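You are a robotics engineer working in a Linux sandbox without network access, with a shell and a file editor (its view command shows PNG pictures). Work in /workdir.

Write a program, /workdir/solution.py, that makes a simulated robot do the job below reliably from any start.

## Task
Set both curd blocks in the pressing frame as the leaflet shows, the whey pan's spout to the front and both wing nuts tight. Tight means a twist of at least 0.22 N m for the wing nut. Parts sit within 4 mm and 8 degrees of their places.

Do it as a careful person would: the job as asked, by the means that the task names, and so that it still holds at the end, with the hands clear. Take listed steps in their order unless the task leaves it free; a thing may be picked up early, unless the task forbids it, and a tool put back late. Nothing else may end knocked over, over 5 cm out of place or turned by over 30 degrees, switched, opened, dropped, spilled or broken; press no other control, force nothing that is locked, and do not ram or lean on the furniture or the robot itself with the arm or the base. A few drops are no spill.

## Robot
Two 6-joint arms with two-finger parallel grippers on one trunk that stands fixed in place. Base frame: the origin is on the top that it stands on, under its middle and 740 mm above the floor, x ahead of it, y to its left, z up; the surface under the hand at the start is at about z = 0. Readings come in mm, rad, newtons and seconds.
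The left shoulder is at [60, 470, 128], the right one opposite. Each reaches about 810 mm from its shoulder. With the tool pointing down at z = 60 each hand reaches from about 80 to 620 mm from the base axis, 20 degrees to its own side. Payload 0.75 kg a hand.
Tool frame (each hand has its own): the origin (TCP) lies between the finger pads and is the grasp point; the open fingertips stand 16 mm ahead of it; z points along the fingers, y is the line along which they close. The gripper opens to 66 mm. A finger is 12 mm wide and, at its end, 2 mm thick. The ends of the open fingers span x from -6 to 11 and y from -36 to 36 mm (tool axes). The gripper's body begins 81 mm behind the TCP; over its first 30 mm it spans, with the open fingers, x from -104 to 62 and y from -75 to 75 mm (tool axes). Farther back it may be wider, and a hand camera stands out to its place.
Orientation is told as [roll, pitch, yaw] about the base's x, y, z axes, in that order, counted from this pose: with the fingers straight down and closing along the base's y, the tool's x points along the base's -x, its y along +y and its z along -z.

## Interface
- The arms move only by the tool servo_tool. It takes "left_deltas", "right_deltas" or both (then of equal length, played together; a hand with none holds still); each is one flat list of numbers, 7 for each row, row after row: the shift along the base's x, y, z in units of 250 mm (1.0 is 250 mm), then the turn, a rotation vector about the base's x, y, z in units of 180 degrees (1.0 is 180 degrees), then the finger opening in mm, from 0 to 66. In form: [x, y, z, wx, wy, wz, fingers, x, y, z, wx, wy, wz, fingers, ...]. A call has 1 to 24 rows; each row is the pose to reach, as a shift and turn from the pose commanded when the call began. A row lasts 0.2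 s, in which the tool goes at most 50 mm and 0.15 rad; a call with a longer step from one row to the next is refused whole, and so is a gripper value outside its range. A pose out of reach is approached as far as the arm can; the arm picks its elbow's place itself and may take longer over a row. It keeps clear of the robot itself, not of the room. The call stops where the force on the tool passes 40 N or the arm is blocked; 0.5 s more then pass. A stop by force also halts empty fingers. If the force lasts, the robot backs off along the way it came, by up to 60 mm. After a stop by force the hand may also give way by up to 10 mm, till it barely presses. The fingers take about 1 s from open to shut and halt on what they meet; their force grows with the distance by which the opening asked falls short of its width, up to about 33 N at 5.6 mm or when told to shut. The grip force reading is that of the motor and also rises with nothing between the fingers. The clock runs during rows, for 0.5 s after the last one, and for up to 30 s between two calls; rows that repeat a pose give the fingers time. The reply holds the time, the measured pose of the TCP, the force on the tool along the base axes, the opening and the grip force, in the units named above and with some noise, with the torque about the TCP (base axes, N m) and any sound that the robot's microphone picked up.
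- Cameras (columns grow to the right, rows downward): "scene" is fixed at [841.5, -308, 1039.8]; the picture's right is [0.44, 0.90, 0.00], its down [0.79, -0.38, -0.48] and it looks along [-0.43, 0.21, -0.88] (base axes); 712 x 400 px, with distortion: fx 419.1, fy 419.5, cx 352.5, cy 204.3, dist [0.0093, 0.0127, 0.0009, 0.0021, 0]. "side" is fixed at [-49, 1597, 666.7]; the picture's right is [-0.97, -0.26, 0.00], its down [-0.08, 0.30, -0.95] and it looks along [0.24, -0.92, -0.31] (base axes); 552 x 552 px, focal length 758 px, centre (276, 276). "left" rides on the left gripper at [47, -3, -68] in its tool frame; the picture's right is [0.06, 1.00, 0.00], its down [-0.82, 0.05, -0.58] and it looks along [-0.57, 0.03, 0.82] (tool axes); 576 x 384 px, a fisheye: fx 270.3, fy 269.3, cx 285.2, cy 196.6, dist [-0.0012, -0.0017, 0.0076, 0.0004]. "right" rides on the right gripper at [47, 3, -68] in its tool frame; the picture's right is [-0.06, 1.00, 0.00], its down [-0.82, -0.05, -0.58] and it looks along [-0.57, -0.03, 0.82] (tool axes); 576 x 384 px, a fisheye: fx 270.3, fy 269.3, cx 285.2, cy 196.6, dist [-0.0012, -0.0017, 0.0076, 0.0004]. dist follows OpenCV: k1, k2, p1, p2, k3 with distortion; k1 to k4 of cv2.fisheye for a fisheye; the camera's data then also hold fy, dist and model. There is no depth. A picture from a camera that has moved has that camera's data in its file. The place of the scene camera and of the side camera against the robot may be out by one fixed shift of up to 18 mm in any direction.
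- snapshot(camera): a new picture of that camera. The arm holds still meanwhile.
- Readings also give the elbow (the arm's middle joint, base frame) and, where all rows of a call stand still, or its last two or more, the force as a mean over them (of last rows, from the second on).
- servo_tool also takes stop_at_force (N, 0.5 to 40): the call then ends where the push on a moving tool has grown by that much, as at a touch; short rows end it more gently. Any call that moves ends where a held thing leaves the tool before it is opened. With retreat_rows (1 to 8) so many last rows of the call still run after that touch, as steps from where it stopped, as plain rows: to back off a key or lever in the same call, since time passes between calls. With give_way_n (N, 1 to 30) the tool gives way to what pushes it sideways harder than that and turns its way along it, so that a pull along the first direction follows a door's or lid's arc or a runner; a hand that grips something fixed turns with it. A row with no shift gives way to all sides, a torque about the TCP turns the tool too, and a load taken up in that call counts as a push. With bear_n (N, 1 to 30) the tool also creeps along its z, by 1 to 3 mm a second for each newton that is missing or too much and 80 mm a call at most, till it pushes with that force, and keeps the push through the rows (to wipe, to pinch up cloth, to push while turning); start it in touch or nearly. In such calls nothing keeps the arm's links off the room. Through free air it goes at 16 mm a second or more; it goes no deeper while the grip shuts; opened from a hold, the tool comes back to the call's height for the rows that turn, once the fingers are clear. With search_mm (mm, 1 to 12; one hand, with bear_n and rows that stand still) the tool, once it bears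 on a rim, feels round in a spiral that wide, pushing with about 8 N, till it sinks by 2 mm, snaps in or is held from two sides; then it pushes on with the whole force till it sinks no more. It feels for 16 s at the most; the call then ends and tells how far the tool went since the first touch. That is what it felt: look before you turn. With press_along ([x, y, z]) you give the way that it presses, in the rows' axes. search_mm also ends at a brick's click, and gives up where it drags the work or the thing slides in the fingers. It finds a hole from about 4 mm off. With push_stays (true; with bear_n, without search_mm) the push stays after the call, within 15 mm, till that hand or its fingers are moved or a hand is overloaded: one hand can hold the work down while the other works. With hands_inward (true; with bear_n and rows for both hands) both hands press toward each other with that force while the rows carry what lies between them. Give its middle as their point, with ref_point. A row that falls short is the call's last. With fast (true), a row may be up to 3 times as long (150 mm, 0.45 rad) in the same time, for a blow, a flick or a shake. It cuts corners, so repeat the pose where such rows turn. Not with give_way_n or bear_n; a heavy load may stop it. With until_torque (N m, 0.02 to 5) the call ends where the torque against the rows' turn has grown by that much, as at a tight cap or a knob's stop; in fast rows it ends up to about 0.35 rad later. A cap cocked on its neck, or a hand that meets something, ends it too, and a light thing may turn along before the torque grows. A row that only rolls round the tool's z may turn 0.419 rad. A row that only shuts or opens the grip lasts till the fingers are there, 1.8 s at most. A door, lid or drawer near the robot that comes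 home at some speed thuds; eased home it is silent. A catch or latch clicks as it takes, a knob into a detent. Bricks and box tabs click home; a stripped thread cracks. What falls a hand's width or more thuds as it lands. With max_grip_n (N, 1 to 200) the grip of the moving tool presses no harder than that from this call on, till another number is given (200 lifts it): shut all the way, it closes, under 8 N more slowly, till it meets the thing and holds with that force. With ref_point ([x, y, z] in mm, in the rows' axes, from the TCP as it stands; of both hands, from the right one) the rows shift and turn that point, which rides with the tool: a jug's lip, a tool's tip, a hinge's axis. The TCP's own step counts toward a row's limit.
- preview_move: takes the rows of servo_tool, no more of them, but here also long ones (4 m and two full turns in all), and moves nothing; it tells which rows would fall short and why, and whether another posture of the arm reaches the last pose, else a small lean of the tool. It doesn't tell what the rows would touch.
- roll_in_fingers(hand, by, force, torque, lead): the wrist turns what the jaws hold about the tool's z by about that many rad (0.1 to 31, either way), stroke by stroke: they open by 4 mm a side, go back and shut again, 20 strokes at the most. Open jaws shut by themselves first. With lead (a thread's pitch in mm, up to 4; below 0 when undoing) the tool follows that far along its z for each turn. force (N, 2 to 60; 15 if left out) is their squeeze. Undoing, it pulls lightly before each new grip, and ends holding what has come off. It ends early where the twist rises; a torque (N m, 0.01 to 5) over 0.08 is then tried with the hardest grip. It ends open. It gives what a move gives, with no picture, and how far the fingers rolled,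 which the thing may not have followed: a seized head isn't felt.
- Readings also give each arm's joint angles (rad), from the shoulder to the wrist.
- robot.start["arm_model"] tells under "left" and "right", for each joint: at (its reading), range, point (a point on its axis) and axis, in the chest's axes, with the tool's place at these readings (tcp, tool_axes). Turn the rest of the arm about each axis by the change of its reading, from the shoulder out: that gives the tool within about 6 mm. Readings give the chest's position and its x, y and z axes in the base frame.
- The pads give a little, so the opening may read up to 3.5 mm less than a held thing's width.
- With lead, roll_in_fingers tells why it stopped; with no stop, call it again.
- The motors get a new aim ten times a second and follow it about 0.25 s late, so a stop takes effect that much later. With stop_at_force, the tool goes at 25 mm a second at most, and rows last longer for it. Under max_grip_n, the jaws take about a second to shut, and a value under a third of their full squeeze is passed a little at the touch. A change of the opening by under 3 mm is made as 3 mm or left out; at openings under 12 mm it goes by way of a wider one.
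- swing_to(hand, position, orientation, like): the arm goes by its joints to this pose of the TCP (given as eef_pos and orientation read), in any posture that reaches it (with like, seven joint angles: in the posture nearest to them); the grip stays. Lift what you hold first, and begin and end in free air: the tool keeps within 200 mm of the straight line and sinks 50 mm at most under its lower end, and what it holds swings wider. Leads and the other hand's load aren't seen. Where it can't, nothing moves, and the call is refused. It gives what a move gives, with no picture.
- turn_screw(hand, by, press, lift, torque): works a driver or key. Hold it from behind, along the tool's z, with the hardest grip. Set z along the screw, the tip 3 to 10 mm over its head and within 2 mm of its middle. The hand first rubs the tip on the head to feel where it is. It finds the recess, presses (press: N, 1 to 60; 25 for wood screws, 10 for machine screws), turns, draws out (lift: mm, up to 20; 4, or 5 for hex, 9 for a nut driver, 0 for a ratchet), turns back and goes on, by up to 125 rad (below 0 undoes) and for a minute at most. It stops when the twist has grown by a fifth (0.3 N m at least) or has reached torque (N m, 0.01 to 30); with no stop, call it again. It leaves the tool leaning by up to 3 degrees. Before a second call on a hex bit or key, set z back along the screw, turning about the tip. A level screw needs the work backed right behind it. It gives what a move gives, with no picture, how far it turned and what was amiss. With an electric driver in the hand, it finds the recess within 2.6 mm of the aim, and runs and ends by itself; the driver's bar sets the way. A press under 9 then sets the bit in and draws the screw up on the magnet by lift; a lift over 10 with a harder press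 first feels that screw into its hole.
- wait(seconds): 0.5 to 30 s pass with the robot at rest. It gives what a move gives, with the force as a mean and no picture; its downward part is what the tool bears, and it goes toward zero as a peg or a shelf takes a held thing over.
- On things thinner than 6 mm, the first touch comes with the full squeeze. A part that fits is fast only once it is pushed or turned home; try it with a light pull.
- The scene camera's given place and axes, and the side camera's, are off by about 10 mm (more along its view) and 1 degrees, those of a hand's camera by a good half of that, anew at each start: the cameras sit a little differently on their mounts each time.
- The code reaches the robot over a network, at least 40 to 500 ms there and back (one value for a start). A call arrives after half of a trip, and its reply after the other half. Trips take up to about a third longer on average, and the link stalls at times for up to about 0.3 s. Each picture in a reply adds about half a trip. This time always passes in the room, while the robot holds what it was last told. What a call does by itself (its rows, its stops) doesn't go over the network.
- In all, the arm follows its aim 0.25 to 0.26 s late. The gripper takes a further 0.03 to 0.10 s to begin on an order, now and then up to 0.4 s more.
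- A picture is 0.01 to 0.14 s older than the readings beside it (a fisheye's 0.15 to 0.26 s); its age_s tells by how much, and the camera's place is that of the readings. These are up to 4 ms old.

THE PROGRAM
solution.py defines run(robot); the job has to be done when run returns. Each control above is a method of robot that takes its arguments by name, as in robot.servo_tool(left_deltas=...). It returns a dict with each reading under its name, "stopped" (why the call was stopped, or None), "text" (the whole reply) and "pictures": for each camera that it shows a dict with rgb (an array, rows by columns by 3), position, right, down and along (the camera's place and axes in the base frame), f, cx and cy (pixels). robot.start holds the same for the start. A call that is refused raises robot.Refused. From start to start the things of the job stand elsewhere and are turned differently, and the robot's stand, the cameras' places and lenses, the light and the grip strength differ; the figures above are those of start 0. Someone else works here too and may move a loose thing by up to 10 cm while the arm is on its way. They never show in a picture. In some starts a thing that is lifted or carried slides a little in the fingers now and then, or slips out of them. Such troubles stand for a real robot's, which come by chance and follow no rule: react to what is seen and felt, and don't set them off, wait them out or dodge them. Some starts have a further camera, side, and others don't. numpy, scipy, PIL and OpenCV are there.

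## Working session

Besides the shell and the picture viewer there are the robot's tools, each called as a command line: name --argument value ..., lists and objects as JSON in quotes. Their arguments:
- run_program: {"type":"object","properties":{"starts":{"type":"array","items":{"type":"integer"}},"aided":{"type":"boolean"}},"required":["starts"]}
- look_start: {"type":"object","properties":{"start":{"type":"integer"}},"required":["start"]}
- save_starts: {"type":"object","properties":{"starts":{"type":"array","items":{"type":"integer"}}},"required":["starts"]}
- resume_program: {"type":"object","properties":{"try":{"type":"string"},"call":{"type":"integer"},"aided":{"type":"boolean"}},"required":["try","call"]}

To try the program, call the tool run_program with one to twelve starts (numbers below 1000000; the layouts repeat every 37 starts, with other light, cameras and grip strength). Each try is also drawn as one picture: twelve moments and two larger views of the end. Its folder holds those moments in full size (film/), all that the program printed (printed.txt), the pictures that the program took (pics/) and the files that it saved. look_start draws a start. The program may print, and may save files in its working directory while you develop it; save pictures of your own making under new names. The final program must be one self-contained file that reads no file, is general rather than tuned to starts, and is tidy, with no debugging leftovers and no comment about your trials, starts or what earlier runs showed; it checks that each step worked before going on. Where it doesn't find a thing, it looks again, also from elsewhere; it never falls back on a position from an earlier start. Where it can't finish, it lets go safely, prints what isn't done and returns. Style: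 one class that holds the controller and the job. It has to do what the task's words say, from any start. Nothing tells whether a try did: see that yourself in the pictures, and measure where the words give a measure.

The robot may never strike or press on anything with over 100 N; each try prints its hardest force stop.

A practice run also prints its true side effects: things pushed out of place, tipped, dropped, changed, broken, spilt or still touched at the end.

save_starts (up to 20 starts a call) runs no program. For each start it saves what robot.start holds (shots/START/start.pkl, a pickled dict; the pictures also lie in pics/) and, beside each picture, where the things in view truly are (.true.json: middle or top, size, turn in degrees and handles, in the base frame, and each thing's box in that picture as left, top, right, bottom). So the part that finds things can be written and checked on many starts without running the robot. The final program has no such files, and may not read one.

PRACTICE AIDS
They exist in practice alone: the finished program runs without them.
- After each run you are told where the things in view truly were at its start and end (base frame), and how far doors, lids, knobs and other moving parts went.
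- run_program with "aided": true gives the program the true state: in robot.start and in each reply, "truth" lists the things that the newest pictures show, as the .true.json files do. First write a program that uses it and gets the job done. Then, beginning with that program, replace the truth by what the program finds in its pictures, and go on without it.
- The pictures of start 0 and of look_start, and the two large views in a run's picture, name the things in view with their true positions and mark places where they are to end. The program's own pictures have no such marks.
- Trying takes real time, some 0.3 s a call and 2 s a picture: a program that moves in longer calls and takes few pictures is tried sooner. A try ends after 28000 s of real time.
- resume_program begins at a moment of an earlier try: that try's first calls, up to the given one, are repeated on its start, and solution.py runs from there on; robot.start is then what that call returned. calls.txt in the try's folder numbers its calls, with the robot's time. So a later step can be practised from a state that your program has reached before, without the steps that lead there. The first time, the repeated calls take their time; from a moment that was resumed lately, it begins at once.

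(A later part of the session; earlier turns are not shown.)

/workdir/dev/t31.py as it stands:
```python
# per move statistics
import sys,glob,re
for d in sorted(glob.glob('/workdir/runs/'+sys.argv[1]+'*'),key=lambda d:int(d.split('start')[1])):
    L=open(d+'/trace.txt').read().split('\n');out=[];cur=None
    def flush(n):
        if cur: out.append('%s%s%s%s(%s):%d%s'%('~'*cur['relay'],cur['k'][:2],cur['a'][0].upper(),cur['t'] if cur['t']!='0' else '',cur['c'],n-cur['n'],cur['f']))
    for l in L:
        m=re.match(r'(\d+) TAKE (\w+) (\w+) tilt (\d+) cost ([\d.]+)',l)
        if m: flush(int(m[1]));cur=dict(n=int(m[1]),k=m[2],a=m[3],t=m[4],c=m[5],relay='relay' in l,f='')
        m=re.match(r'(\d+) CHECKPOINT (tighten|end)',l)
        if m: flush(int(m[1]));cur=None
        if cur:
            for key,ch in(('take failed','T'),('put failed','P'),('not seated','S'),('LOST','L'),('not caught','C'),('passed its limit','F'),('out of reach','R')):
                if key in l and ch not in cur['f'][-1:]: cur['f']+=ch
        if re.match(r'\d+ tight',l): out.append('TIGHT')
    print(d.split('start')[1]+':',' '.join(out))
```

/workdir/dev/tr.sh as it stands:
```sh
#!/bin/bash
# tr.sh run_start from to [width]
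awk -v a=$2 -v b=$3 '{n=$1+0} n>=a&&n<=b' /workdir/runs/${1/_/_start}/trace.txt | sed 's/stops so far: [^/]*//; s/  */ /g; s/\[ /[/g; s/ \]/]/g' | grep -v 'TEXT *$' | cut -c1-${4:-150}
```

run_program --starts '[50,51,52,53,54,55,57,58,59,60,62,63]'

```text
start 50: the program ran to its end; ended at 1257 s after 696 calls; force stops 0; side effects: none; picture: runs/038_start50/film.png
truly, at the start (base frame, mm): whey pan middle [175.0, 181.0, 9.0], turned -56.0 degrees; mould guide middle [359.0, 224.0, 15.0], turned -78.0 degrees; baby mould middle [549.0, -352.0, 33.0], turned -85.0 degrees; curd block middle [511.0, -159.0, 23.0], turned -107.0 degrees; mould follower middle [284.0, -47.0, 18.0], turned -110.0 degrees; press spring middle [183.0, -280.0, 20.0], turned 28.0 degrees; spring pad middle [303.0, 398.0, 9.0], turned -13.0 degrees; baby mould middle [290.0, -499.0, 33.0], turned -136.0 degrees; curd block middle [410.0, -310.0, 23.0], turned 177.0 degrees; mould follower middle [246.0, -165.0, 18.0], turned -154.0 degrees; press spring middle [232.0, -334.0, 20.0], turned -46.0 degrees; spring pad middle [376.0, 461.0, 9.0], turned -100.0 degrees; pressing bar middle [535.0, 201.0, 9.0], turned -87.0 degrees; wing nut middle [319.0, -327.0, 13.0], turned -22.0 degrees; wing nut middle [315.0, -415.0, 13.0], turned -85.0 degrees; leaflet middle [684.0, -71.0, 133.0], turned -92.0 degrees
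truly, at the end (base frame, mm): whey pan middle [352.0, -39.0, 29.0], turned -90.0 degrees; mould guide middle [369.0, -40.0, 39.0], turned 90.0 degrees; baby mould middle [368.0, 8.0, 57.0], turned -44.0 degrees; curd block middle [366.0, 8.0, 51.0], turned -83.0 degrees; mould follower middle [369.0, -88.0, 92.0], turned -81.0 degrees; press spring middle [369.0, 9.0, 106.0], turned 27.0 degrees; spring pad middle [370.0, -88.0, 127.0], turned 137.0 degrees; baby mould middle [369.0, -87.0, 57.0], turned -77.0 degrees; curd block middle [367.0, -87.0, 51.0], turned -167.0 degrees; mould follower middle [369.0, 9.0, 92.0], turned -156.0 degrees; press spring middle [370.0, -88.0, 106.0], turned -29.0 degrees; spring pad middle [369.0, 10.0, 127.0], turned 170.0 degrees; pressing bar middle [370.0, -40.0, 146.0], turned -90.0 degrees; wing nut middle [370.0, 68.0, 167.0], turned -88.0 degrees; wing nut middle [370.0, -148.0, 167.0], turned 10.0 degrees
calls 696 cpu 77 15 2

start 51: the program ran to its end; ended at 1305 s after 736 calls; force stops 0; side effects: none; picture: runs/038_start51/film.png
truly, at the start (base frame, mm): whey pan middle [254.0, 132.0, 9.0], turned -114.0 degrees; mould guide middle [413.0, 384.0, 15.0], turned -106.0 degrees; baby mould middle [260.0, -160.0, 33.0], turned 11.0 degrees; curd block middle [323.0, -275.0, 23.0], turned -120.0 degrees; mould follower middle [367.0, -466.0, 18.0], turned -122.0 degrees; press spring middle [219.0, -413.0, 20.0], turned -83.0 degrees; spring pad middle [138.0, 345.0, 9.0], turned 40.0 degrees; baby mould middle [489.0, -131.0, 33.0], turned -100.0 degrees; curd block middle [421.0, -290.0, 23.0], turned -97.0 degrees; mould follower middle [43.0, -244.0, 18.0], turned 64.0 degrees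; press spring middle [288.0, -427.0, 20.0], turned -134.0 degrees; spring pad middle [597.0, 152.0, 9.0], turned 109.0 degrees; pressing bar middle [534.0, 176.0, 9.0], turned -90.0 degrees; wing nut middle [169.0, -173.0, 13.0], turned -125.0 degrees; wing nut middle [305.0, -352.0, 13.0], turned -70.0 degrees; leaflet middle [677.0, -99.0, 133.0], turned -92.0 degrees
truly, at the end (base frame, mm): whey pan middle [353.0, -40.0, 29.0], turned -90.0 degrees; mould guide middle [370.0, -41.0, 39.0], turned 90.0 degrees; baby mould middle [370.0, -88.0, 57.0], turned -3.0 degrees; curd block middle [370.0, -89.0, 51.0], turned -102.0 degrees; mould follower middle [369.0, 7.0, 92.0], turned -33.0 degrees; press spring middle [370.0, -87.0, 106.0], turned -59.0 degrees; spring pad middle [370.0, 8.0, 127.0], turned -169.0 degrees; baby mould middle [369.0, 7.0, 57.0], turned -70.0 degrees; curd block middle [368.0, 5.0, 51.0], turned -66.0 degrees; mould follower middle [371.0, -88.0, 92.0], turned 33.0 degrees; press spring middle [370.0, 8.0, 106.0], turned -87.0 degrees; spring pad middle [369.0, -86.0, 127.0], turned 79.0 degrees; pressing bar middle [370.0, -41.0, 146.0], turned -90.0 degrees; wing nut middle [370.0, -148.0, 167.0], turned 8.0 degrees; wing nut middle [370.0, 68.0, 167.0], turned 92.0 degrees
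calls 736 cpu 87 15 2

start 52: the program ran to its end; ended at 1282 s after 702 calls; force stops 0; side effects: none; picture: runs/038_start52/film.png
truly, at the start (base frame, mm): whey pan middle [223.0, 217.0, 9.0], turned -95.0 degrees; mould guide middle [408.0, 348.0, 15.0], turned -103.0 degrees; baby mould middle [558.0, -265.0, 33.0], turned 170.0 degrees; curd block middle [480.0, -153.0, 23.0], turned 133.0 degrees; mould follower middle [465.0, -40.0, 18.0], turned -156.0 degrees; press spring middle [140.0, -310.0, 20.0], turned 44.0 degrees; spring pad middle [251.0, 481.0, 9.0], turned -119.0 degrees; baby mould middle [232.0, -355.0, 33.0], turned -169.0 degrees; curd block middle [405.0, -256.0, 23.0], turned -124.0 degrees; mould follower middle [129.0, -10.0, 18.0], turned -164.0 degrees; press spring middle [286.0, 32.0, 20.0], turned 12.0 degrees; spring pad middle [590.0, 356.0, 9.0], turned -81.0 degrees; pressing bar middle [512.0, 220.0, 9.0], turned -93.0 degrees; wing nut middle [243.0, -165.0, 13.0], turned -91.0 degrees; wing nut middle [347.0, -170.0, 13.0], turned -84.0 degrees
truly, at the end (base frame, mm): whey pan middle [354.0, 60.0, 29.0], turned -90.0 degrees; mould guide middle [370.0, 61.0, 39.0], turned -90.0 degrees; baby mould middle [370.0, 108.0, 57.0], turned -130.0 degrees; curd block middle [370.0, 108.0, 51.0], turned -151.0 degrees; mould follower middle [370.0, 13.0, 92.0], turned 99.0 degrees; press spring middle [370.0, 12.0, 106.0], turned -124.0 degrees; spring pad middle [370.0, 12.0, 127.0], turned -45.0 degrees; baby mould middle [369.0, 14.0, 57.0], turned -50.0 degrees; curd block middle [371.0, 12.0, 51.0], turned -95.0 degrees; mould follower middle [371.0, 107.0, 92.0], turned -151.0 degrees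; press spring middle [370.0, 107.0, 106.0], turned 116.0 degrees; spring pad middle [370.0, 108.0, 127.0], turned -111.0 degrees; pressing bar middle [370.0, 60.0, 146.0], turned -90.0 degrees; wing nut middle [370.0, -48.0, 167.0], turned 16.0 degrees; wing nut middle [370.0, 168.0, 167.0], turned 100.0 degrees
calls 702 cpu 76 15 2

start 53: the program ran to its end; ended at 1304 s after 687 calls; force stops 1, the hardest at 40 N; side effects: none; picture: runs/038_start53/film.png
truly, at the start (base frame, mm): whey pan middle [303.0, 229.0, 9.0], turned -90.0 degrees; mould guide middle [416.0, 201.0, 15.0], turned -91.0 degrees; baby mould middle [542.0, -331.0, 33.0], turned 48.0 degrees; curd block middle [496.0, -223.0, 23.0], turned -61.0 degrees; mould follower middle [456.0, -10.0, 18.0], turned 133.0 degrees; press spring middle [199.0, -448.0, 20.0], turned 119.0 degrees; spring pad middle [135.0, 225.0, 9.0], turned 33.0 degrees; baby mould middle [441.0, -365.0, 33.0], turned 11.0 degrees; curd block middle [359.0, -382.0, 23.0], turned -108.0 degrees; mould follower middle [301.0, -207.0, 18.0], turned 90.0 degrees; press spring middle [272.0, -408.0, 20.0], turned 152.0 degrees; spring pad middle [167.0, -48.0, 9.0], turned 44.0 degrees; pressing bar middle [511.0, 210.0, 9.0], turned -86.0 degrees; wing nut middle [181.0, -246.0, 13.0], turned -65.0 degrees; wing nut middle [259.0, -314.0, 13.0], turned -58.0 degrees
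truly, at the end (base frame, mm): whey pan middle [353.0, -40.0, 29.0], turned -89.0 degrees; mould guide middle [370.0, -39.0, 39.0], turned 90.0 degrees; baby mould middle [370.0, 8.0, 57.0], turned 80.0 degrees; curd block middle [371.0, -84.0, 51.0], turned -46.0 degrees; mould follower middle [370.0, -86.0, 92.0], turned 179.0 degrees; press spring middle [370.0, -87.0, 106.0], turned -135.0 degrees; spring pad middle [371.0, -86.0, 127.0], turned -118.0 degrees; baby mould middle [370.0, -86.0, 57.0], turned 43.0 degrees; curd block middle [370.0, 8.0, 51.0], turned -64.0 degrees; mould follower middle [370.0, 8.0, 92.0], turned 75.0 degrees; press spring middle [369.0, 8.0, 106.0], turned -159.0 degrees; spring pad middle [368.0, 8.0, 127.0], turned 60.0 degrees; pressing bar middle [370.0, -39.0, 146.0], turned -90.0 degrees; wing nut middle [370.0, -148.0, 167.0], turned -2.0 degrees; wing nut middle [370.0, 68.0, 167.0], turned 76.0 degrees
calls 687 cpu 70 15 2

start 54: the program ran to its end; ended at 1340 s after 746 calls; force stops 0; side effects: none; picture: runs/038_start54/film.png
truly, at the start (base frame, mm): whey pan middle [265.0, 364.0, 9.0], turned -94.0 degrees; mould guide middle [500.0, -25.0, 15.0], turned -70.0 degrees; baby mould middle [493.0, -177.0, 33.0], turned -135.0 degrees; curd block middle [336.0, -171.0, 23.0], turned 179.0 degrees; mould follower middle [134.0, 13.0, 18.0], turned -93.0 degrees; press spring middle [263.0, -204.0, 20.0], turned 80.0 degrees; spring pad middle [297.0, 207.0, 9.0], turned 99.0 degrees; baby mould middle [402.0, -354.0, 33.0], turned -152.0 degrees; curd block middle [310.0, -263.0, 23.0], turned -96.0 degrees; mould follower middle [175.0, -283.0, 18.0], turned -144.0 degrees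; press spring middle [522.0, -270.0, 20.0], turned 123.0 degrees; spring pad middle [403.0, 218.0, 9.0], turned -78.0 degrees; pressing bar middle [628.0, 389.0, 9.0], turned -105.0 degrees; wing nut middle [267.0, -46.0, 13.0], turned -96.0 degrees; wing nut middle [179.0, -135.0, 13.0], turned -69.0 degrees
truly, at the end (base frame, mm): whey pan middle [353.0, 60.0, 29.0], turned -90.0 degrees; mould guide middle [369.0, 59.0, 39.0], turned 90.0 degrees; baby mould middle [369.0, 108.0, 57.0], turned -133.0 degrees; curd block middle [368.0, 10.0, 51.0], turned -178.0 degrees; mould follower middle [370.0, 108.0, 92.0], turned -92.0 degrees; press spring middle [370.0, 12.0, 106.0], turned -54.0 degrees; spring pad middle [370.0, 107.0, 127.0], turned -111.0 degrees; baby mould middle [370.0, 11.0, 57.0], turned -1.0 degrees; curd block middle [368.0, 109.0, 51.0], turned -34.0 degrees; mould follower middle [370.0, 12.0, 92.0], turned 67.0 degrees; press spring middle [370.0, 107.0, 106.0], turned 62.0 degrees; spring pad middle [370.0, 12.0, 127.0], turned -109.0 degrees; pressing bar middle [369.0, 60.0, 146.0], turned 90.0 degrees; wing nut middle [370.0, 168.0, 167.0], turned 100.0 degrees; wing nut middle [370.0, -48.0, 167.0], turned -36.0 degrees
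calls 746 cpu 87 15 2

start 55: the program ran to its end; ended at 1328 s after 679 calls; force stops 0; side effects: none; picture: runs/038_start55/film.png
truly, at the start (base frame, mm): whey pan middle [260.0, 265.0, 9.0], turned -86.0 degrees; mould guide middle [381.0, 335.0, 15.0], turned -91.0 degrees; baby mould middle [410.0, -83.0, 33.0], turned -4.0 degrees; curd block middle [276.0, -247.0, 23.0], turned -100.0 degrees; mould follower middle [469.0, 4.0, 18.0], turned 19.0 degrees; press spring middle [242.0, -429.0, 20.0], turned 69.0 degrees; spring pad middle [184.0, 59.0, 9.0], turned 37.0 degrees; baby mould middle [353.0, -410.0, 33.0], turned -100.0 degrees; curd block middle [358.0, -219.0, 23.0], turned -82.0 degrees; mould follower middle [154.0, -40.0, 18.0], turned -164.0 degrees; press spring middle [273.0, -177.0, 20.0], turned -42.0 degrees; spring pad middle [68.0, 138.0, 9.0], turned 90.0 degrees; pressing bar middle [464.0, 210.0, 9.0], turned -94.0 degrees; wing nut middle [190.0, -178.0, 13.0], turned -87.0 degrees; wing nut middle [96.0, -209.0, 13.0], turned -58.0 degrees; leaflet middle [639.0, 29.0, 133.0], turned -90.0 degrees
truly, at the end (base frame, mm): whey pan middle [303.0, 10.0, 29.0], turned -90.0 degrees; mould guide middle [320.0, 11.0, 39.0], turned -90.0 degrees; baby mould middle [320.0, 58.0, 57.0], turned -63.0 degrees; curd block middle [321.0, -38.0, 51.0], turned -86.0 degrees; mould follower middle [321.0, -38.0, 92.0], turned 6.0 degrees; press spring middle [321.0, -37.0, 106.0], turned 115.0 degrees; spring pad middle [319.0, 59.0, 127.0], turned 52.0 degrees; baby mould middle [321.0, -38.0, 57.0], turned -56.0 degrees; curd block middle [319.0, 57.0, 51.0], turned -64.0 degrees; mould follower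 middle [321.0, 59.0, 92.0], turned -148.0 degrees; press spring middle [320.0, 59.0, 106.0], turned -72.0 degrees; spring pad middle [321.0, -36.0, 127.0], turned 152.0 degrees; pressing bar middle [320.0, 9.0, 146.0], turned -90.0 degrees; wing nut middle [320.0, -98.0, 167.0], turned 14.0 degrees; wing nut middle [320.0, 118.0, 167.0], turned 90.0 degrees
calls 679 cpu 74 15 2

start 57: the program ran to its end; ended at 1502 s after 703 calls; force stops 0; side effects: none; picture: runs/038_start57/film.png
truly, at the start (base frame, mm): whey pan middle [198.0, 314.0, 9.0], turned -54.0 degrees; mould guide middle [442.0, 421.0, 15.0], turned -86.0 degrees; baby mould middle [470.0, 10.0, 33.0], turned 98.0 degrees; curd block middle [500.0, -66.0, 23.0], turned 175.0 degrees; mould follower middle [94.0, -314.0, 18.0], turned 17.0 degrees; press spring middle [370.0, -394.0, 20.0], turned 21.0 degrees; spring pad middle [291.0, 139.0, 9.0], turned -1.0 degrees; baby mould middle [332.0, -259.0, 33.0], turned -145.0 degrees; curd block middle [449.0, -254.0, 23.0], turned -11.0 degrees; mould follower middle [548.0, -214.0, 18.0], turned -168.0 degrees; press spring middle [93.0, -156.0, 20.0], turned -20.0 degrees; spring pad middle [329.0, 552.0, 9.0], turned 134.0 degrees; pressing bar middle [539.0, 291.0, 9.0], turned -87.0 degrees; wing nut middle [172.0, -85.0, 13.0], turned 10.0 degrees; wing nut middle [275.0, -135.0, 13.0], turned -20.0 degrees
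truly, at the end (base frame, mm): whey pan middle [353.0, 61.0, 29.0], turned -90.0 degrees; mould guide middle [370.0, 60.0, 39.0], turned -90.0 degrees; baby mould middle [370.0, 107.0, 57.0], turned -157.0 degrees; curd block middle [370.0, 11.0, 51.0], turned -170.0 degrees; mould follower middle [370.0, 12.0, 92.0], turned 122.0 degrees; press spring middle [370.0, 12.0, 106.0], turned -86.0 degrees; spring pad middle [370.0, 12.0, 127.0], turned -92.0 degrees; baby mould middle [370.0, 12.0, 57.0], turned -24.0 degrees; curd block middle [369.0, 108.0, 51.0], turned 65.0 degrees; mould follower middle [369.0, 107.0, 92.0], turned -108.0 degrees; press spring middle [369.0, 107.0, 106.0], turned 99.0 degrees; spring pad middle [369.0, 107.0, 127.0], turned 74.0 degrees; pressing bar middle [371.0, 60.0, 146.0], turned -90.0 degrees; wing nut middle [370.0, -48.0, 167.0], turned 136.0 degrees; wing nut middle [370.0, 168.0, 167.0], turned 100.0 degrees
calls 703 cpu 75 15 2

start 58: the program ran to its end; ended at 1286 s after 637 calls; force stops 0; side effects: none; picture: runs/038_start58/film.png
truly, at the start (base frame, mm): whey pan middle [195.0, 103.0, 9.0], turned -98.0 degrees; mould guide middle [460.0, 247.0, 15.0], turned -20.0 degrees; baby mould middle [464.0, -232.0, 33.0], turned -60.0 degrees; curd block middle [376.0, -259.0, 23.0], turned -114.0 degrees; mould follower middle [231.0, -290.0, 18.0], turned 179.0 degrees; press spring middle [166.0, -189.0, 20.0], turned 27.0 degrees; spring pad middle [306.0, 231.0, 9.0], turned -4.0 degrees; baby mould middle [498.0, -394.0, 33.0], turned 7.0 degrees; curd block middle [409.0, -407.0, 23.0], turned -74.0 degrees; mould follower middle [257.0, -567.0, 18.0], turned 22.0 degrees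; press spring middle [304.0, -302.0, 20.0], turned -151.0 degrees; spring pad middle [80.0, 148.0, 9.0], turned -43.0 degrees; pressing bar middle [438.0, -17.0, 9.0], turned -99.0 degrees; wing nut middle [177.0, -322.0, 13.0], turned -94.0 degrees; wing nut middle [317.0, -406.0, 13.0], turned 39.0 degrees; leaflet middle [632.0, -105.0, 133.0], turned -92.0 degrees
truly, at the end (base frame, mm): whey pan middle [303.0, -91.0, 29.0], turned -90.0 degrees; mould guide middle [319.0, -91.0, 39.0], turned -90.0 degrees; baby mould middle [319.0, -43.0, 57.0], turned -30.0 degrees; curd block middle [320.0, -138.0, 51.0], turned -70.0 degrees; mould follower middle [321.0, -138.0, 92.0], turned 149.0 degrees; press spring middle [320.0, -42.0, 106.0], turned 13.0 degrees; spring pad middle [320.0, -41.0, 127.0], turned 11.0 degrees; baby mould middle [320.0, -138.0, 57.0], turned 53.0 degrees; curd block middle [319.0, -45.0, 51.0], turned -29.0 degrees; mould follower middle [320.0, -43.0, 92.0], turned 112.0 degrees; press spring middle [321.0, -137.0, 106.0], turned -135.0 degrees; spring pad middle [321.0, -138.0, 127.0], turned 48.0 degrees; pressing bar middle [319.0, -89.0, 146.0], turned -90.0 degrees; wing nut middle [320.0, 18.0, 167.0], turned 79.0 degrees; wing nut middle [320.0, -198.0, 167.0], turned -171.0 degrees
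calls 637 cpu 67 15 2

start 59: the program ran to its end; ended at 1549 s after 718 calls; force stops 0; side effects: none; picture: runs/038_start59/film.png
truly, at the start (base frame, mm): whey pan middle [169.0, 129.0, 9.0], turned -75.0 degrees; mould guide middle [370.0, 226.0, 15.0], turned -88.0 degrees; baby mould middle [611.0, -329.0, 33.0], turned -163.0 degrees; curd block middle [453.0, -160.0, 23.0], turned -66.0 degrees; mould follower middle [271.0, -491.0, 18.0], turned 18.0 degrees; press spring middle [440.0, -494.0, 20.0], turned 1.0 degrees; spring pad middle [214.0, 360.0, 9.0], turned 61.0 degrees; baby mould middle [484.0, -343.0, 33.0], turned -3.0 degrees; curd block middle [290.0, -368.0, 23.0], turned -115.0 degrees; mould follower middle [186.0, -149.0, 18.0], turned -128.0 degrees; press spring middle [200.0, -435.0, 20.0], turned -158.0 degrees; spring pad middle [137.0, 298.0, 9.0], turned -84.0 degrees; pressing bar middle [458.0, 260.0, 9.0], turned -88.0 degrees; wing nut middle [278.0, -207.0, 13.0], turned -129.0 degrees; wing nut middle [209.0, -277.0, 13.0], turned 136.0 degrees; leaflet middle [621.0, -57.0, 133.0], turned -91.0 degrees
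truly, at the end (base frame, mm): whey pan middle [303.0, -39.0, 29.0], turned -90.0 degrees; mould guide middle [320.0, -39.0, 39.0], turned 90.0 degrees; baby mould middle [320.0, -88.0, 57.0], turned -11.0 degrees; curd block middle [320.0, -89.0, 51.0], turned -44.0 degrees; mould follower middle [320.0, -88.0, 92.0], turned 78.0 degrees; press spring middle [321.0, 9.0, 106.0], turned 48.0 degrees; spring pad middle [321.0, 9.0, 127.0], turned -99.0 degrees; baby mould middle [321.0, 9.0, 57.0], turned 42.0 degrees; curd block middle [321.0, 10.0, 51.0], turned -95.0 degrees; mould follower middle [321.0, 8.0, 92.0], turned -157.0 degrees; press spring middle [320.0, -87.0, 106.0], turned -132.0 degrees; spring pad middle [320.0, -87.0, 127.0], turned 110.0 degrees; pressing bar middle [319.0, -40.0, 146.0], turned 90.0 degrees; wing nut middle [320.0, 68.0, 167.0], turned -92.0 degrees; wing nut middle [320.0, -148.0, 167.0], turned -166.0 degrees
calls 718 cpu 81 15 2

start 60: the program ran to its end; ended at 1301 s after 694 calls; force stops 0; side effects: none; picture: runs/038_start60/film.png
truly, at the start (base frame, mm): whey pan middle [286.0, 217.0, 9.0], turned -90.0 degrees; mould guide middle [405.0, 245.0, 15.0], turned -88.0 degrees; baby mould middle [488.0, -236.0, 33.0], turned -167.0 degrees; curd block middle [370.0, -256.0, 23.0], turned -47.0 degrees; mould follower middle [238.0, -545.0, 18.0], turned -179.0 degrees; press spring middle [122.0, -235.0, 20.0], turned -8.0 degrees; spring pad middle [234.0, 355.0, 9.0], turned 73.0 degrees; baby mould middle [476.0, -106.0, 33.0], turned 152.0 degrees; curd block middle [345.0, -390.0, 23.0], turned 87.0 degrees; mould follower middle [553.0, -350.0, 18.0], turned 70.0 degrees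; press spring middle [591.0, -420.0, 20.0], turned 23.0 degrees; spring pad middle [185.0, 193.0, 9.0], turned -105.0 degrees; pressing bar middle [511.0, 144.0, 9.0], turned -89.0 degrees; wing nut middle [207.0, -137.0, 13.0], turned -67.0 degrees; wing nut middle [234.0, -333.0, 13.0], turned -72.0 degrees
truly, at the end (base frame, mm): whey pan middle [353.0, -40.0, 29.0], turned -90.0 degrees; mould guide middle [370.0, -41.0, 39.0], turned 89.0 degrees; baby mould middle [370.0, 7.0, 57.0], turned -137.0 degrees; curd block middle [368.0, -90.0, 51.0], turned -19.0 degrees; mould follower middle [370.0, -88.0, 92.0], turned -104.0 degrees; press spring middle [371.0, -88.0, 106.0], turned -23.0 degrees; spring pad middle [371.0, -88.0, 127.0], turned -107.0 degrees; baby mould middle [369.0, -89.0, 57.0], turned 62.0 degrees; curd block middle [369.0, 7.0, 51.0], turned 133.0 degrees; mould follower middle [371.0, 8.0, 92.0], turned 113.0 degrees; press spring middle [372.0, 9.0, 106.0], turned 82.0 degrees; spring pad middle [371.0, 10.0, 127.0], turned -119.0 degrees; pressing bar middle [370.0, -40.0, 146.0], turned -90.0 degrees; wing nut middle [370.0, -148.0, 167.0], turned 10.0 degrees; wing nut middle [370.0, 68.0, 167.0], turned 77.0 degrees
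calls 694 cpu 79 15 2

start 62: the program ran to its end; ended at 1345 s after 710 calls; force stops 0; side effects: none; picture: runs/038_start62/film.png
truly, at the start (base frame, mm): whey pan middle [104.0, 277.0, 9.0], turned -105.0 degrees; mould guide middle [251.0, 297.0, 15.0], turned -86.0 degrees; baby mould middle [357.0, 74.0, 33.0], turned -148.0 degrees; curd block middle [373.0, -109.0, 23.0], turned -111.0 degrees; mould follower middle [109.0, -90.0, 18.0], turned -99.0 degrees; press spring middle [226.0, -326.0, 20.0], turned -85.0 degrees; spring pad middle [129.0, 45.0, 9.0], turned 88.0 degrees; baby mould middle [256.0, -242.0, 33.0], turned -25.0 degrees; curd block middle [353.0, -288.0, 23.0], turned -68.0 degrees; mould follower middle [201.0, -440.0, 18.0], turned -174.0 degrees; press spring middle [12.0, -240.0, 20.0], turned 120.0 degrees; spring pad middle [272.0, 547.0, 9.0], turned -62.0 degrees; pressing bar middle [358.0, 267.0, 9.0], turned 89.0 degrees; wing nut middle [88.0, -166.0, 13.0], turned -113.0 degrees; wing nut middle [117.0, -305.0, 13.0], turned 89.0 degrees; leaflet middle [544.0, 51.0, 133.0], turned -90.0 degrees
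truly, at the end (base frame, mm): whey pan middle [203.0, 10.0, 29.0], turned -90.0 degrees; mould guide middle [220.0, 9.0, 39.0], turned -90.0 degrees; baby mould middle [220.0, -38.0, 57.0], turned -162.0 degrees; curd block middle [220.0, 55.0, 51.0], turned -81.0 degrees; mould follower middle [220.0, -38.0, 92.0], turned 93.0 degrees; press spring middle [220.0, -37.0, 106.0], turned -55.0 degrees; spring pad middle [220.0, -37.0, 127.0], turned 15.0 degrees; baby mould middle [220.0, 57.0, 57.0], turned -10.0 degrees; curd block middle [219.0, -38.0, 51.0], turned -26.0 degrees; mould follower middle [220.0, 58.0, 92.0], turned 51.0 degrees; press spring middle [220.0, 58.0, 106.0], turned 89.0 degrees; spring pad middle [220.0, 58.0, 127.0], turned -153.0 degrees; pressing bar middle [220.0, 11.0, 146.0], turned 90.0 degrees; wing nut middle [220.0, -98.0, 167.0], turned -16.0 degrees; wing nut middle [220.0, 118.0, 167.0], turned 77.0 degrees; cordless electrode middle [695.0, -470.0, 263.0], turned 0.0 degrees
calls 710 cpu 83 15 2

start 63: the program ran to its end; ended at 1483 s after 776 calls; force stops 0; side effects: none; picture: runs/038_start63/film.png
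truly, at the start (base frame, mm): whey pan middle [242.0, 201.0, 9.0], turned -106.0 degrees; mould guide middle [386.0, 215.0, 15.0], turned -86.0 degrees; baby mould middle [473.0, -111.0, 33.0], turned -108.0 degrees; curd block middle [411.0, -317.0, 23.0], turned 117.0 degrees; mould follower middle [194.0, -163.0, 18.0], turned -8.0 degrees; press spring middle [165.0, -312.0, 20.0], turned -177.0 degrees; spring pad middle [399.0, 415.0, 9.0], turned 156.0 degrees; baby mould middle [520.0, -416.0, 33.0], turned 121.0 degrees; curd block middle [299.0, -458.0, 23.0], turned 148.0 degrees; mould follower middle [66.0, -321.0, 18.0], turned 140.0 degrees; press spring middle [278.0, -617.0, 20.0], turned 158.0 degrees; spring pad middle [363.0, 355.0, 9.0], turned -112.0 degrees; pressing bar middle [480.0, 159.0, 9.0], turned -96.0 degrees; wing nut middle [218.0, -246.0, 13.0], turned -76.0 degrees; wing nut middle [202.0, -418.0, 13.0], turned -37.0 degrees; leaflet middle [642.0, -98.0, 133.0], turned -91.0 degrees
truly, at the end (base frame, mm): whey pan middle [303.0, -91.0, 29.0], turned -90.0 degrees; mould guide middle [319.0, -90.0, 39.0], turned 89.0 degrees; baby mould middle [319.0, -138.0, 57.0], turned -2.0 degrees; curd block middle [318.0, -138.0, 51.0], turned -108.0 degrees; mould follower middle [319.0, -138.0, 92.0], turned -21.0 degrees; press spring middle [320.0, -41.0, 106.0], turned -176.0 degrees; spring pad middle [321.0, -41.0, 127.0], turned 81.0 degrees; baby mould middle [319.0, -41.0, 57.0], turned -179.0 degrees; curd block middle [319.0, -39.0, 51.0], turned -156.0 degrees; mould follower middle [320.0, -41.0, 92.0], turned 111.0 degrees; press spring middle [319.0, -138.0, 106.0], turned -112.0 degrees; spring pad middle [319.0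, -138.0, 127.0], turned 42.0 degrees; pressing bar middle [320.0, -89.0, 146.0], turned -90.0 degrees; wing nut middle [320.0, -198.0, 167.0], turned -170.0 degrees; wing nut middle [320.0, 18.0, 167.0], turned -107.0 degrees
calls 776 cpu 94 15 2
```

```bash
cd /workdir/dev; export OPENBLAS_NUM_THREADS=1; python t31.py 038; grep -h "TEXT" ../runs/038_*/trace.txt | grep -v "torque grew" | cut -c1-200; n=$(grep "TEXT" ../runs/038_start53/trace.txt | grep -v "torque grew" | head -1 | cut -d' ' -f1); ./tr.sh 038_53 $((n-14)) $((n+10)) 150 | cut -d'|' -f1
```

```text
50: paL16(2.0):6T paL16(2.7):31 guL24(1.1):23 moR8(0.2):32 moR8(0.1):25 cuR16(1.6):21 cuR(1.0):21 foR16(0.7):22 foR(0.9):26 spR16(0.3):22 spR(0.1):22 paL16(0.5):30 paL32(1.3):27 baL32(1.5):58 nuR(0.1):34 TIGHT ~nuR(0.1):20 nuL(0.4):30 TIGHT TIGHT
51: ~paL24(2.2):20 paR8(1.3):23 guL24(1.0):34 moR8(0.2):24 moR8(0.1):21 cuR16(1.6):29 cuR(1.0):20 foR16(0.7):8T foR16(0.8):24 foR(0.6):24 spR16(0.3):28 spR(0.1):29 paL16(0.7):25 paL32(1.2):23 baL32(1.5):62 nuR(0.1):36 TIGHT ~nuR(0.1):22 nuL(0.6):32 TIGHT TIGHT
52: paL8(1.3):24 guL(0.1):23 moR32(1.0):26 moR32(1.2):30 ~cuR(0.0):21 cuL(1.0):22 cuR16(2.0):25 foL(0.4):27 foR24(1.4):23 spL(0.6):26 spR16(0.7):23 paL(0.2):26 paL16(0.7):26 baL8(0.3):53 nuR(1.0):28 TIGHT ~nuR(0.2):22 nuL(0.2):29 TIGHT TIGHT
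53: paL16(2.7):32 guL24(1.1):14L guL32(1.4):28 moR16(0.3):30 moR8(0.1):26 cuR16(1.6):24 cuR(1.0):24 foR16(0.8):30 foL32(2.0):23 spR16(0.4):22 spR8(0.3):25 paL16(0.4):28 paL32(1.3):20 baL32(1.6):39 nuR(0.2):28 TIGHT ~nuR(0.1):21 nuL(0.6):29F TIGHT TIGHT
54: paL8(1.3):23 ~guR16(1.7):22 guL(0.1):36 moR32(1.0):26 moR32(1.3):34 ~cuR(0.0):21 cuL(1.0):22 cuR16(1.9):23 foL(0.4):24 foR8(1.3):23 spR40(1.4):23 spR16(0.7):24 paL8(0.6):33 paL24(1.1):32 baL8(0.7):38 nuR(1.2):26 TIGHT ~nuR16(0.6):5T ~nuR(0.3):8T nuL(2.1):37 TIGHT TIGHT
55: paL8(1.3):29 guL(0.1):31 moR16(0.3):4T moR16(0.4):30 moR8(0.4):35 cuR16(2.0):23 cuR(1.0):23 foL(0.4):21 foL24(0.9):20 spR24(0.7):27 spR(0.1):24 paL(0.2):23 paL16(0.6):21 baL8(0.5):47 nuR(0.1):26 TIGHT ~nuR(0.0):20 nuL(0.2):27 TIGHT TIGHT
57: paL8(1.2):22 guL(0.1):22 moL24(0.8):23 moR32(1.2):27 ~cuR(0.0):20 cuL(1.0):22 cuR16(2.1):21 foR32(1.6):25 foR24(1.3):21 spL24(0.8):27 spR16(0.8):25 paL(0.2):27 paL16(1.0):33 baL8(0.4):42 nuR(1.2):30 TIGHT ~nuR(0.1):20 nuL(0.2):37 TIGHT TIGHT
58: paR8(1.7):22 guL32(2.0):30 moR8(0.1):26 moR8(0.1):22 cuR(1.0):21 cuR(1.0):20 foR(0.4):25 foR(0.4):20 spR(0.0):20 spR(0.1):20 paL16(0.6):22 paR24(1.1):29 baL32(1.6):34 nuR(0.1):28 TIGHT ~nuR8(0.1):21 nuL(0.8):33 TIGHT TIGHT
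59: paL16(1.2):31 guL16(0.7):32 moR8(0.1):27 moR16(0.5):27 cuR8(1.4):25 cuR(1.0):22 foR8(0.6):20 foR(0.4):23 spR8(0.3):34 spR8(0.2):23 paL8(0.5):24 paL24(1.2):33 baL24(1.1):57 nuR(0.2):32 TIGHT ~nuR24(1.7):22 nuL(0.2):37 TIGHT TIGHT
60: paL16(2.1):21 guL24(1.0):76 moR16(0.3):26 moR8(0.3):24 cuR16(1.6):25 cuR(1.0):20 foR16(0.7):21 foR(0.4):23 spR16(0.3):21 spR(0.1):20 paL16(0.5):27 paL32(1.3):26 baL32(1.7):48 nuR(0.1):27 TIGHT ~nuR(0.0):21 nuL(0.6):27 TIGHT TIGHT
62: paL8(1.3):24 guL(0.1):26 moR8(0.1):30 moL8(0.1):23 cuR8(1.5):26 cuR(1.0):22 foR8(0.7):4T foR8(0.9):25 foR8(1.0):25 spR16(0.3):20 spR(0.1):22 paL(0.2):25 paR(0.7):24 baL(0.1):85 nuR(0.2):33 TIGHT ~nuR8(0.5):21 nuL(0.3):27 TIGHT TIGHT
63: ~paL(0.1):19 paR16(1.3):24 guL32(1.7):32 moR8(0.1):35 moR8(0.3):25 cuR(1.0):23 cuR(1.0):13L ~cuR90(0.7):20 ~cuL54(1.2):25 cuR(1.1):23 foR(0.4):23 foR(0.4):20 spR(0.1):22 spR(0.1):23 paL16(0.5):34 paL40(1.5):36 baL32(1.7):53 nuR(0.4):27 TIGHT ~nuR24(0.9):20 nuL(0.8):35 TIGHT TIGHT
731 TEXT stopped in row 2 (right hand): the held thing left the tool; the commanded pose is now the measured one
70 TEXT stopped in row 7 (left hand): the held thing left the tool; the commanded pose is now the measured one
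559 TEXT stopped in row 7 (left hand): the force on the tool passed its limit at 40 N (the readings are from after the stop); the commanded pose is now the measured one
564 TEXT stopped in row 2 (right hand): the held thing left the tool; the commanded pose is now the measured one
740 TEXT stopped in row 2 (right hand): the held thing left the tool; the commanded pose is now the measured one
520 TEXT stopped in row 2 (right hand): the held thing left the tool; the commanded pose is now the measured one
195 TEXT heard: thud / stopped in row 18 (right hand): the held thing left the tool; the commanded pose is now the measured one
 56 look l pan sup 0.89 rel [0.4 -0.3 4.6] lean 0.2 yaw 0.1 inhand [0.2 -0.2 1.9] [-1. 2.2 -0.2] 
 57 glide err [0.5 0.4 0.7] [-0.3 -0.1 0.2] F [2.2 -2.4 2.5] w 2.4 
 58 fingers 17 -> 17.2 F [5.7 -5.8 4.9]
 59 glide err [-1.2 0.7 -8.] [0.9 0.4 -0.2] F [-0.9 1.4 -3.2] w 17.6 
 60 look l pan sup 0.81 rel [-0.3 -0.8 -0.3] lean 0.3 yaw 0.4 
60 CHECKPOINT guide
60 TAKE guide left tilt 24 cost 1.1 lean 0 to 0 [420.1 201.9 -0.]
 63 look l guide sup 0.99 rel [48.3 241.5 -23.7] lean 0.5 yaw -1.0 
 65 look l guide sup 0.93 rel [48.6 241.7 -23.5] lean 0.5 yaw -1.1 
 66 glide err [0.1 -0.7 -0.9] [-0. -0.1 0.1] F [2.2 -0.8 2.1] w 25.5 
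 67 fingers 0 -> 11.0 F [2.6 -1. 6.7]
 68 glide err [-1.3 0.7 -3.3] [0.2 0.3 -0.] F [-1.1 -0.2 -3.1] w 11.0 
 69 look l guide sup 0.98 rel [47.2 242. 3.2] lean 0.2 yaw -1.3 inhand [0.3 -0.1 0.4] [0.2 -0.2 0.1] 
69 PUT [-18. 16.3 -7.2 3.4]
70 TEXT stopped in row 7 (left hand): the held thing left the tool; the commanded pose is now the measured one
70 LOST guide [419.8 202.2 73.1]
 71 fingers 66.0 -> 65.8 F [-0.4 0.9 0.4]
 73 glide err [-0.2 0.3 -1.7] [0.2 0.1 0.] F [-0.7 0.5 -2.4] w 65.8 
 74 look l guide sup 0.90 rel [43.4 241. -23.2] lean 0.4 yaw -1.2 
74 TAKE guide left tilt 32 cost 1.4 lean 0 to 0 [416.5 203. 0.]
 76 look l guide sup 0.98 rel [43.4 240.3 -23.3] lean 0.4 yaw -2.3 
 78 look l guide sup 0.93 rel [44.2 240. -23.3] lean 0.4 yaw -2.4 
 79 glide err [0.8 -0.1 -1.5] [-0. -0.1 0.] F [-3.3 1.1 2.4] w 25.5 
 80 fingers 0 -> 11.0 F [0.2 -1.6 4.9]
```

View /workdir/runs/038_start62/film.png

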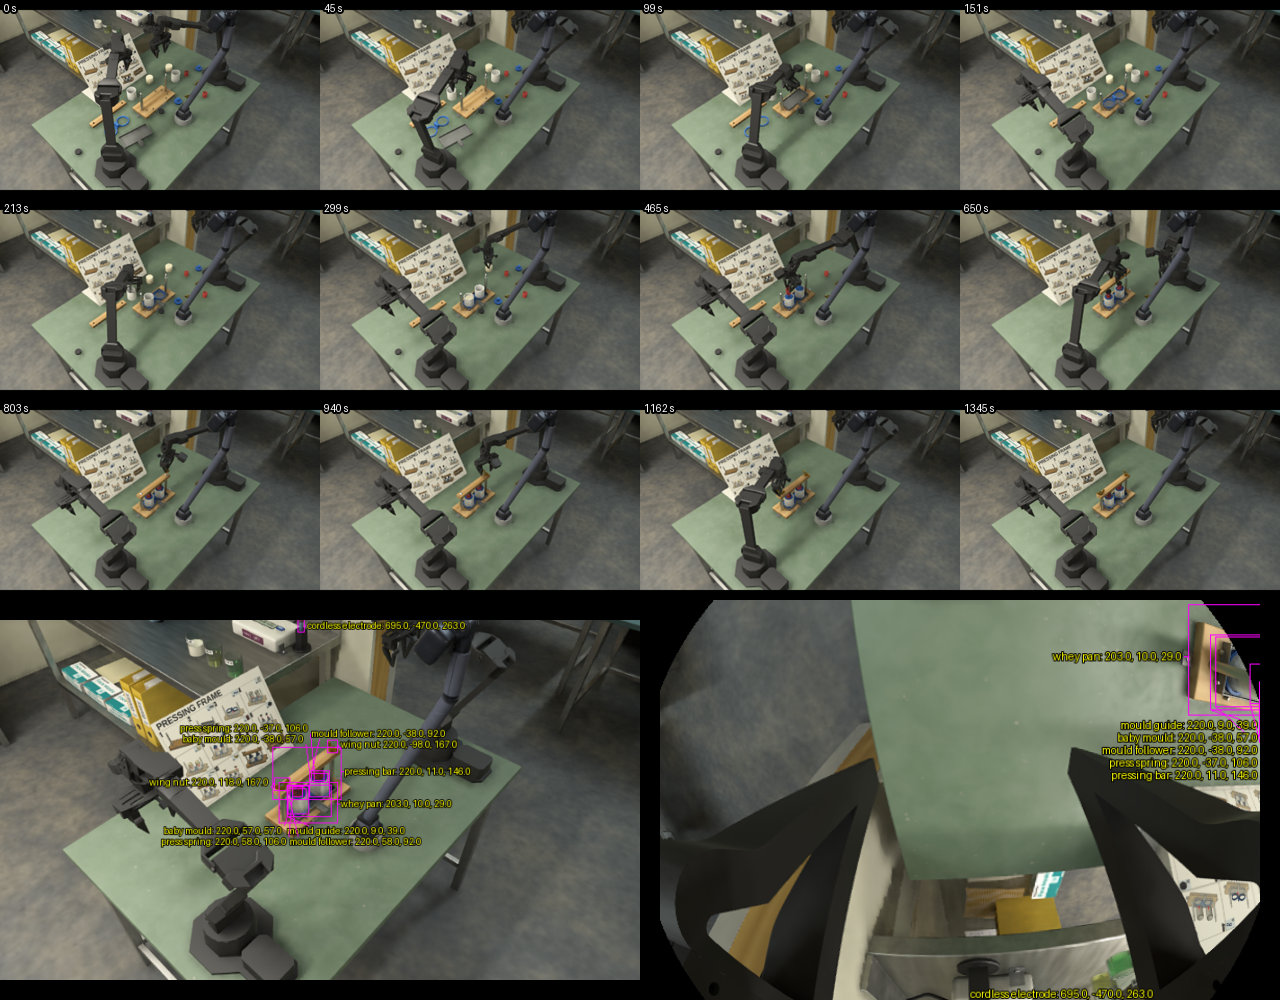

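```bash
cd /workdir/dev; ./tr.sh 038_53 549 568 150 | cut -d'|' -f1; grep -l "row 2 (right hand): the held" ../runs/038_*/trace.txt; grep -h -B3 -A3 "row 2 (right hand): the held" ../runs/038_start5[1-4]/trace.txt | cut -c1-130 | cut -d'|' -f1 | head -24
```

```text
 549 glide err [0.7 -0.7 0.8] [0.4 0.2 -0.] F [0.3 -0.2 -3.1] w 18.7 
 550 look l nut sup 0.98 rel [-173.2 -70.4 -134.] lean 0.3 yaw -0.2 inhand [0.1 -0.3 0.1] [0.4 0.7 -0.3] 
550 PUT [-23.4 18.4 -3.9 6.2]
 553 look l nut sup 0.96 rel [0.2 0.1 61.9] lean 0.8 yaw 12.6 inhand [0.2 -0.3 -0.2] [0.5 0.9 -0.1] 
 556 look l nut sup 0.95 rel [-0.5 0.4 19.7] lean 0.4 yaw 12.3 inhand [0.2 -0.3 -0.2] [0.5 0.9 -0.] 
 557 glide err [0.3 -0.1 -2.2] [0.1 -0.1 -0.1] F [0. -1.2 1.8] w 18.7 
 558 look l nut sup 0.82 rel [0.4 -0.2 5.1] lean 0.2 yaw 12.4 inhand [0.2 -0.3 -0.2] [0.5 0.9 -0.] 
559 TEXT stopped in row 7 (left hand): the force on the tool passed its limit at 40 N (the readings are from after the stop); the commanded pose is no
 559 glide err [0.1 -0.1 1.3] [0. 0.1 -0.4] F [0.8 -0.6 0.8] w 18.7 stopped in row 7 (left hand): the force on the tool passed its limit at 40 N (the 
 560 look l nut sup 0.85 rel [-0.1 0.3 -0.] lean 0.1 yaw 12.0 inhand [0.5 -0.3 -0.1] [0.4 0.9 -0.] 
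 564 glide err [0.1 -0.1 -4.3] [0.2 0.2 0.1] F [-7.7 9.2 -5.5] w 18.7 
 565 look l nut sup 0.90 rel [-0.9 0.3 -2.4] lean 0.2 yaw -73.8 inhand [0.9 -0.2 -0.3] [0.5 0.6 0.6] 
 567 fingers 33.6 -> 33.7 F [3.5 -4.5 1.7]
 568 glide err [-0.1 -0. -1.4] [0.3 0.1 0.1] F [-5.4 8. -4.2] w 33.7 
../runs/038_start51/trace.txt
../runs/038_start54/trace.txt
../runs/038_start57/trace.txt
   728 roll q6 1.470 () tool [   1.3 -109.3  180.2] F [-1.3 -2.9 -0.1] T 0.09 -0.11 0.46 w 28.4 False
   729 roll q6 1.496 () tool [   1.3 -109.3  180.2] F [2.2 0.6 4.5] T -0.12 0.14 0.47 w 28.7 False
   730 roll q6 1.524 () tool [   1.3 -109.4  180.2] F [ 0.1 -1.1  0.8] T 0.00 -0.19 0.62 w 28.7 False
731 TEXT stopped in row 2 (right hand): the held thing left the tool; the commanded pose is now the measured one
   731 roll q6 1.381 () tool [   1.2 -109.2  180.3] F [1.1 0.5 0. ] T 0.01 -0.10 -0.01 w 27.7 True
   732 fingers 66.0 -> 65.7 F [-0.5  0.2  0. ]
732 tight right gap -0.1
--
   561 roll q6 2.370 () tool [   1.3 -110.5  179.2] F [3.3 3.  9. ] T -0.18 0.16 0.37 w 29.1 False
   562 roll q6 2.391 () tool [   1.4 -110.5  179.2] F [2.1 3.3 7.1] T -0.17 0.12 0.46 w 29.1 False
   563 roll q6 2.416 () tool [   1.2 -110.5  179.2] F [2.4 1.6 6.6] T -0.08 0.08 0.56 w 29.1 False
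564 TEXT stopped in row 2 (right hand): the held thing left the tool; the commanded pose is now the measured one
   564 roll q6 2.265 () tool [   0.4 -110.   178.9] F [-1.2 -0.9 -0.4] T -0.10 0.07 -0.02 w 26.0 True
   565 fingers 66.0 -> 66.0 F [1.5 2.1 0.7]
565 tight right gap 0.3
--
   737 roll q6 -0.693 () tool [  -0.  -106.6  172.4] F [5.7 6.3 3.3] T -0.11 0.16 0.42 w 28.5 False
   738 roll q6 -0.674 () tool [  -0.  -106.6  172.4] F [4.9 5.7 3.2] T -0.12 0.09 0.44 w 28.5 False
   739 roll q6 -0.644 () tool [   0.1 -106.7  172.4] F [5.8 6.  2.9] T 0.00 0.36 0.50 w 28.8 False
740 TEXT stopped in row 2 (right hand): the held thing left the tool; the commanded pose is now the measured one
   740 roll q6 -0.798 () tool [  -0.3 -107.8  172.5] F [3.4 3.5 1.3] T -0.06 0.09 -0.02 w 27.0 True
   741 fingers 66.0 -> 66.0 F [2.6 2.9 1.5]
741 tight right gap -0.4
```

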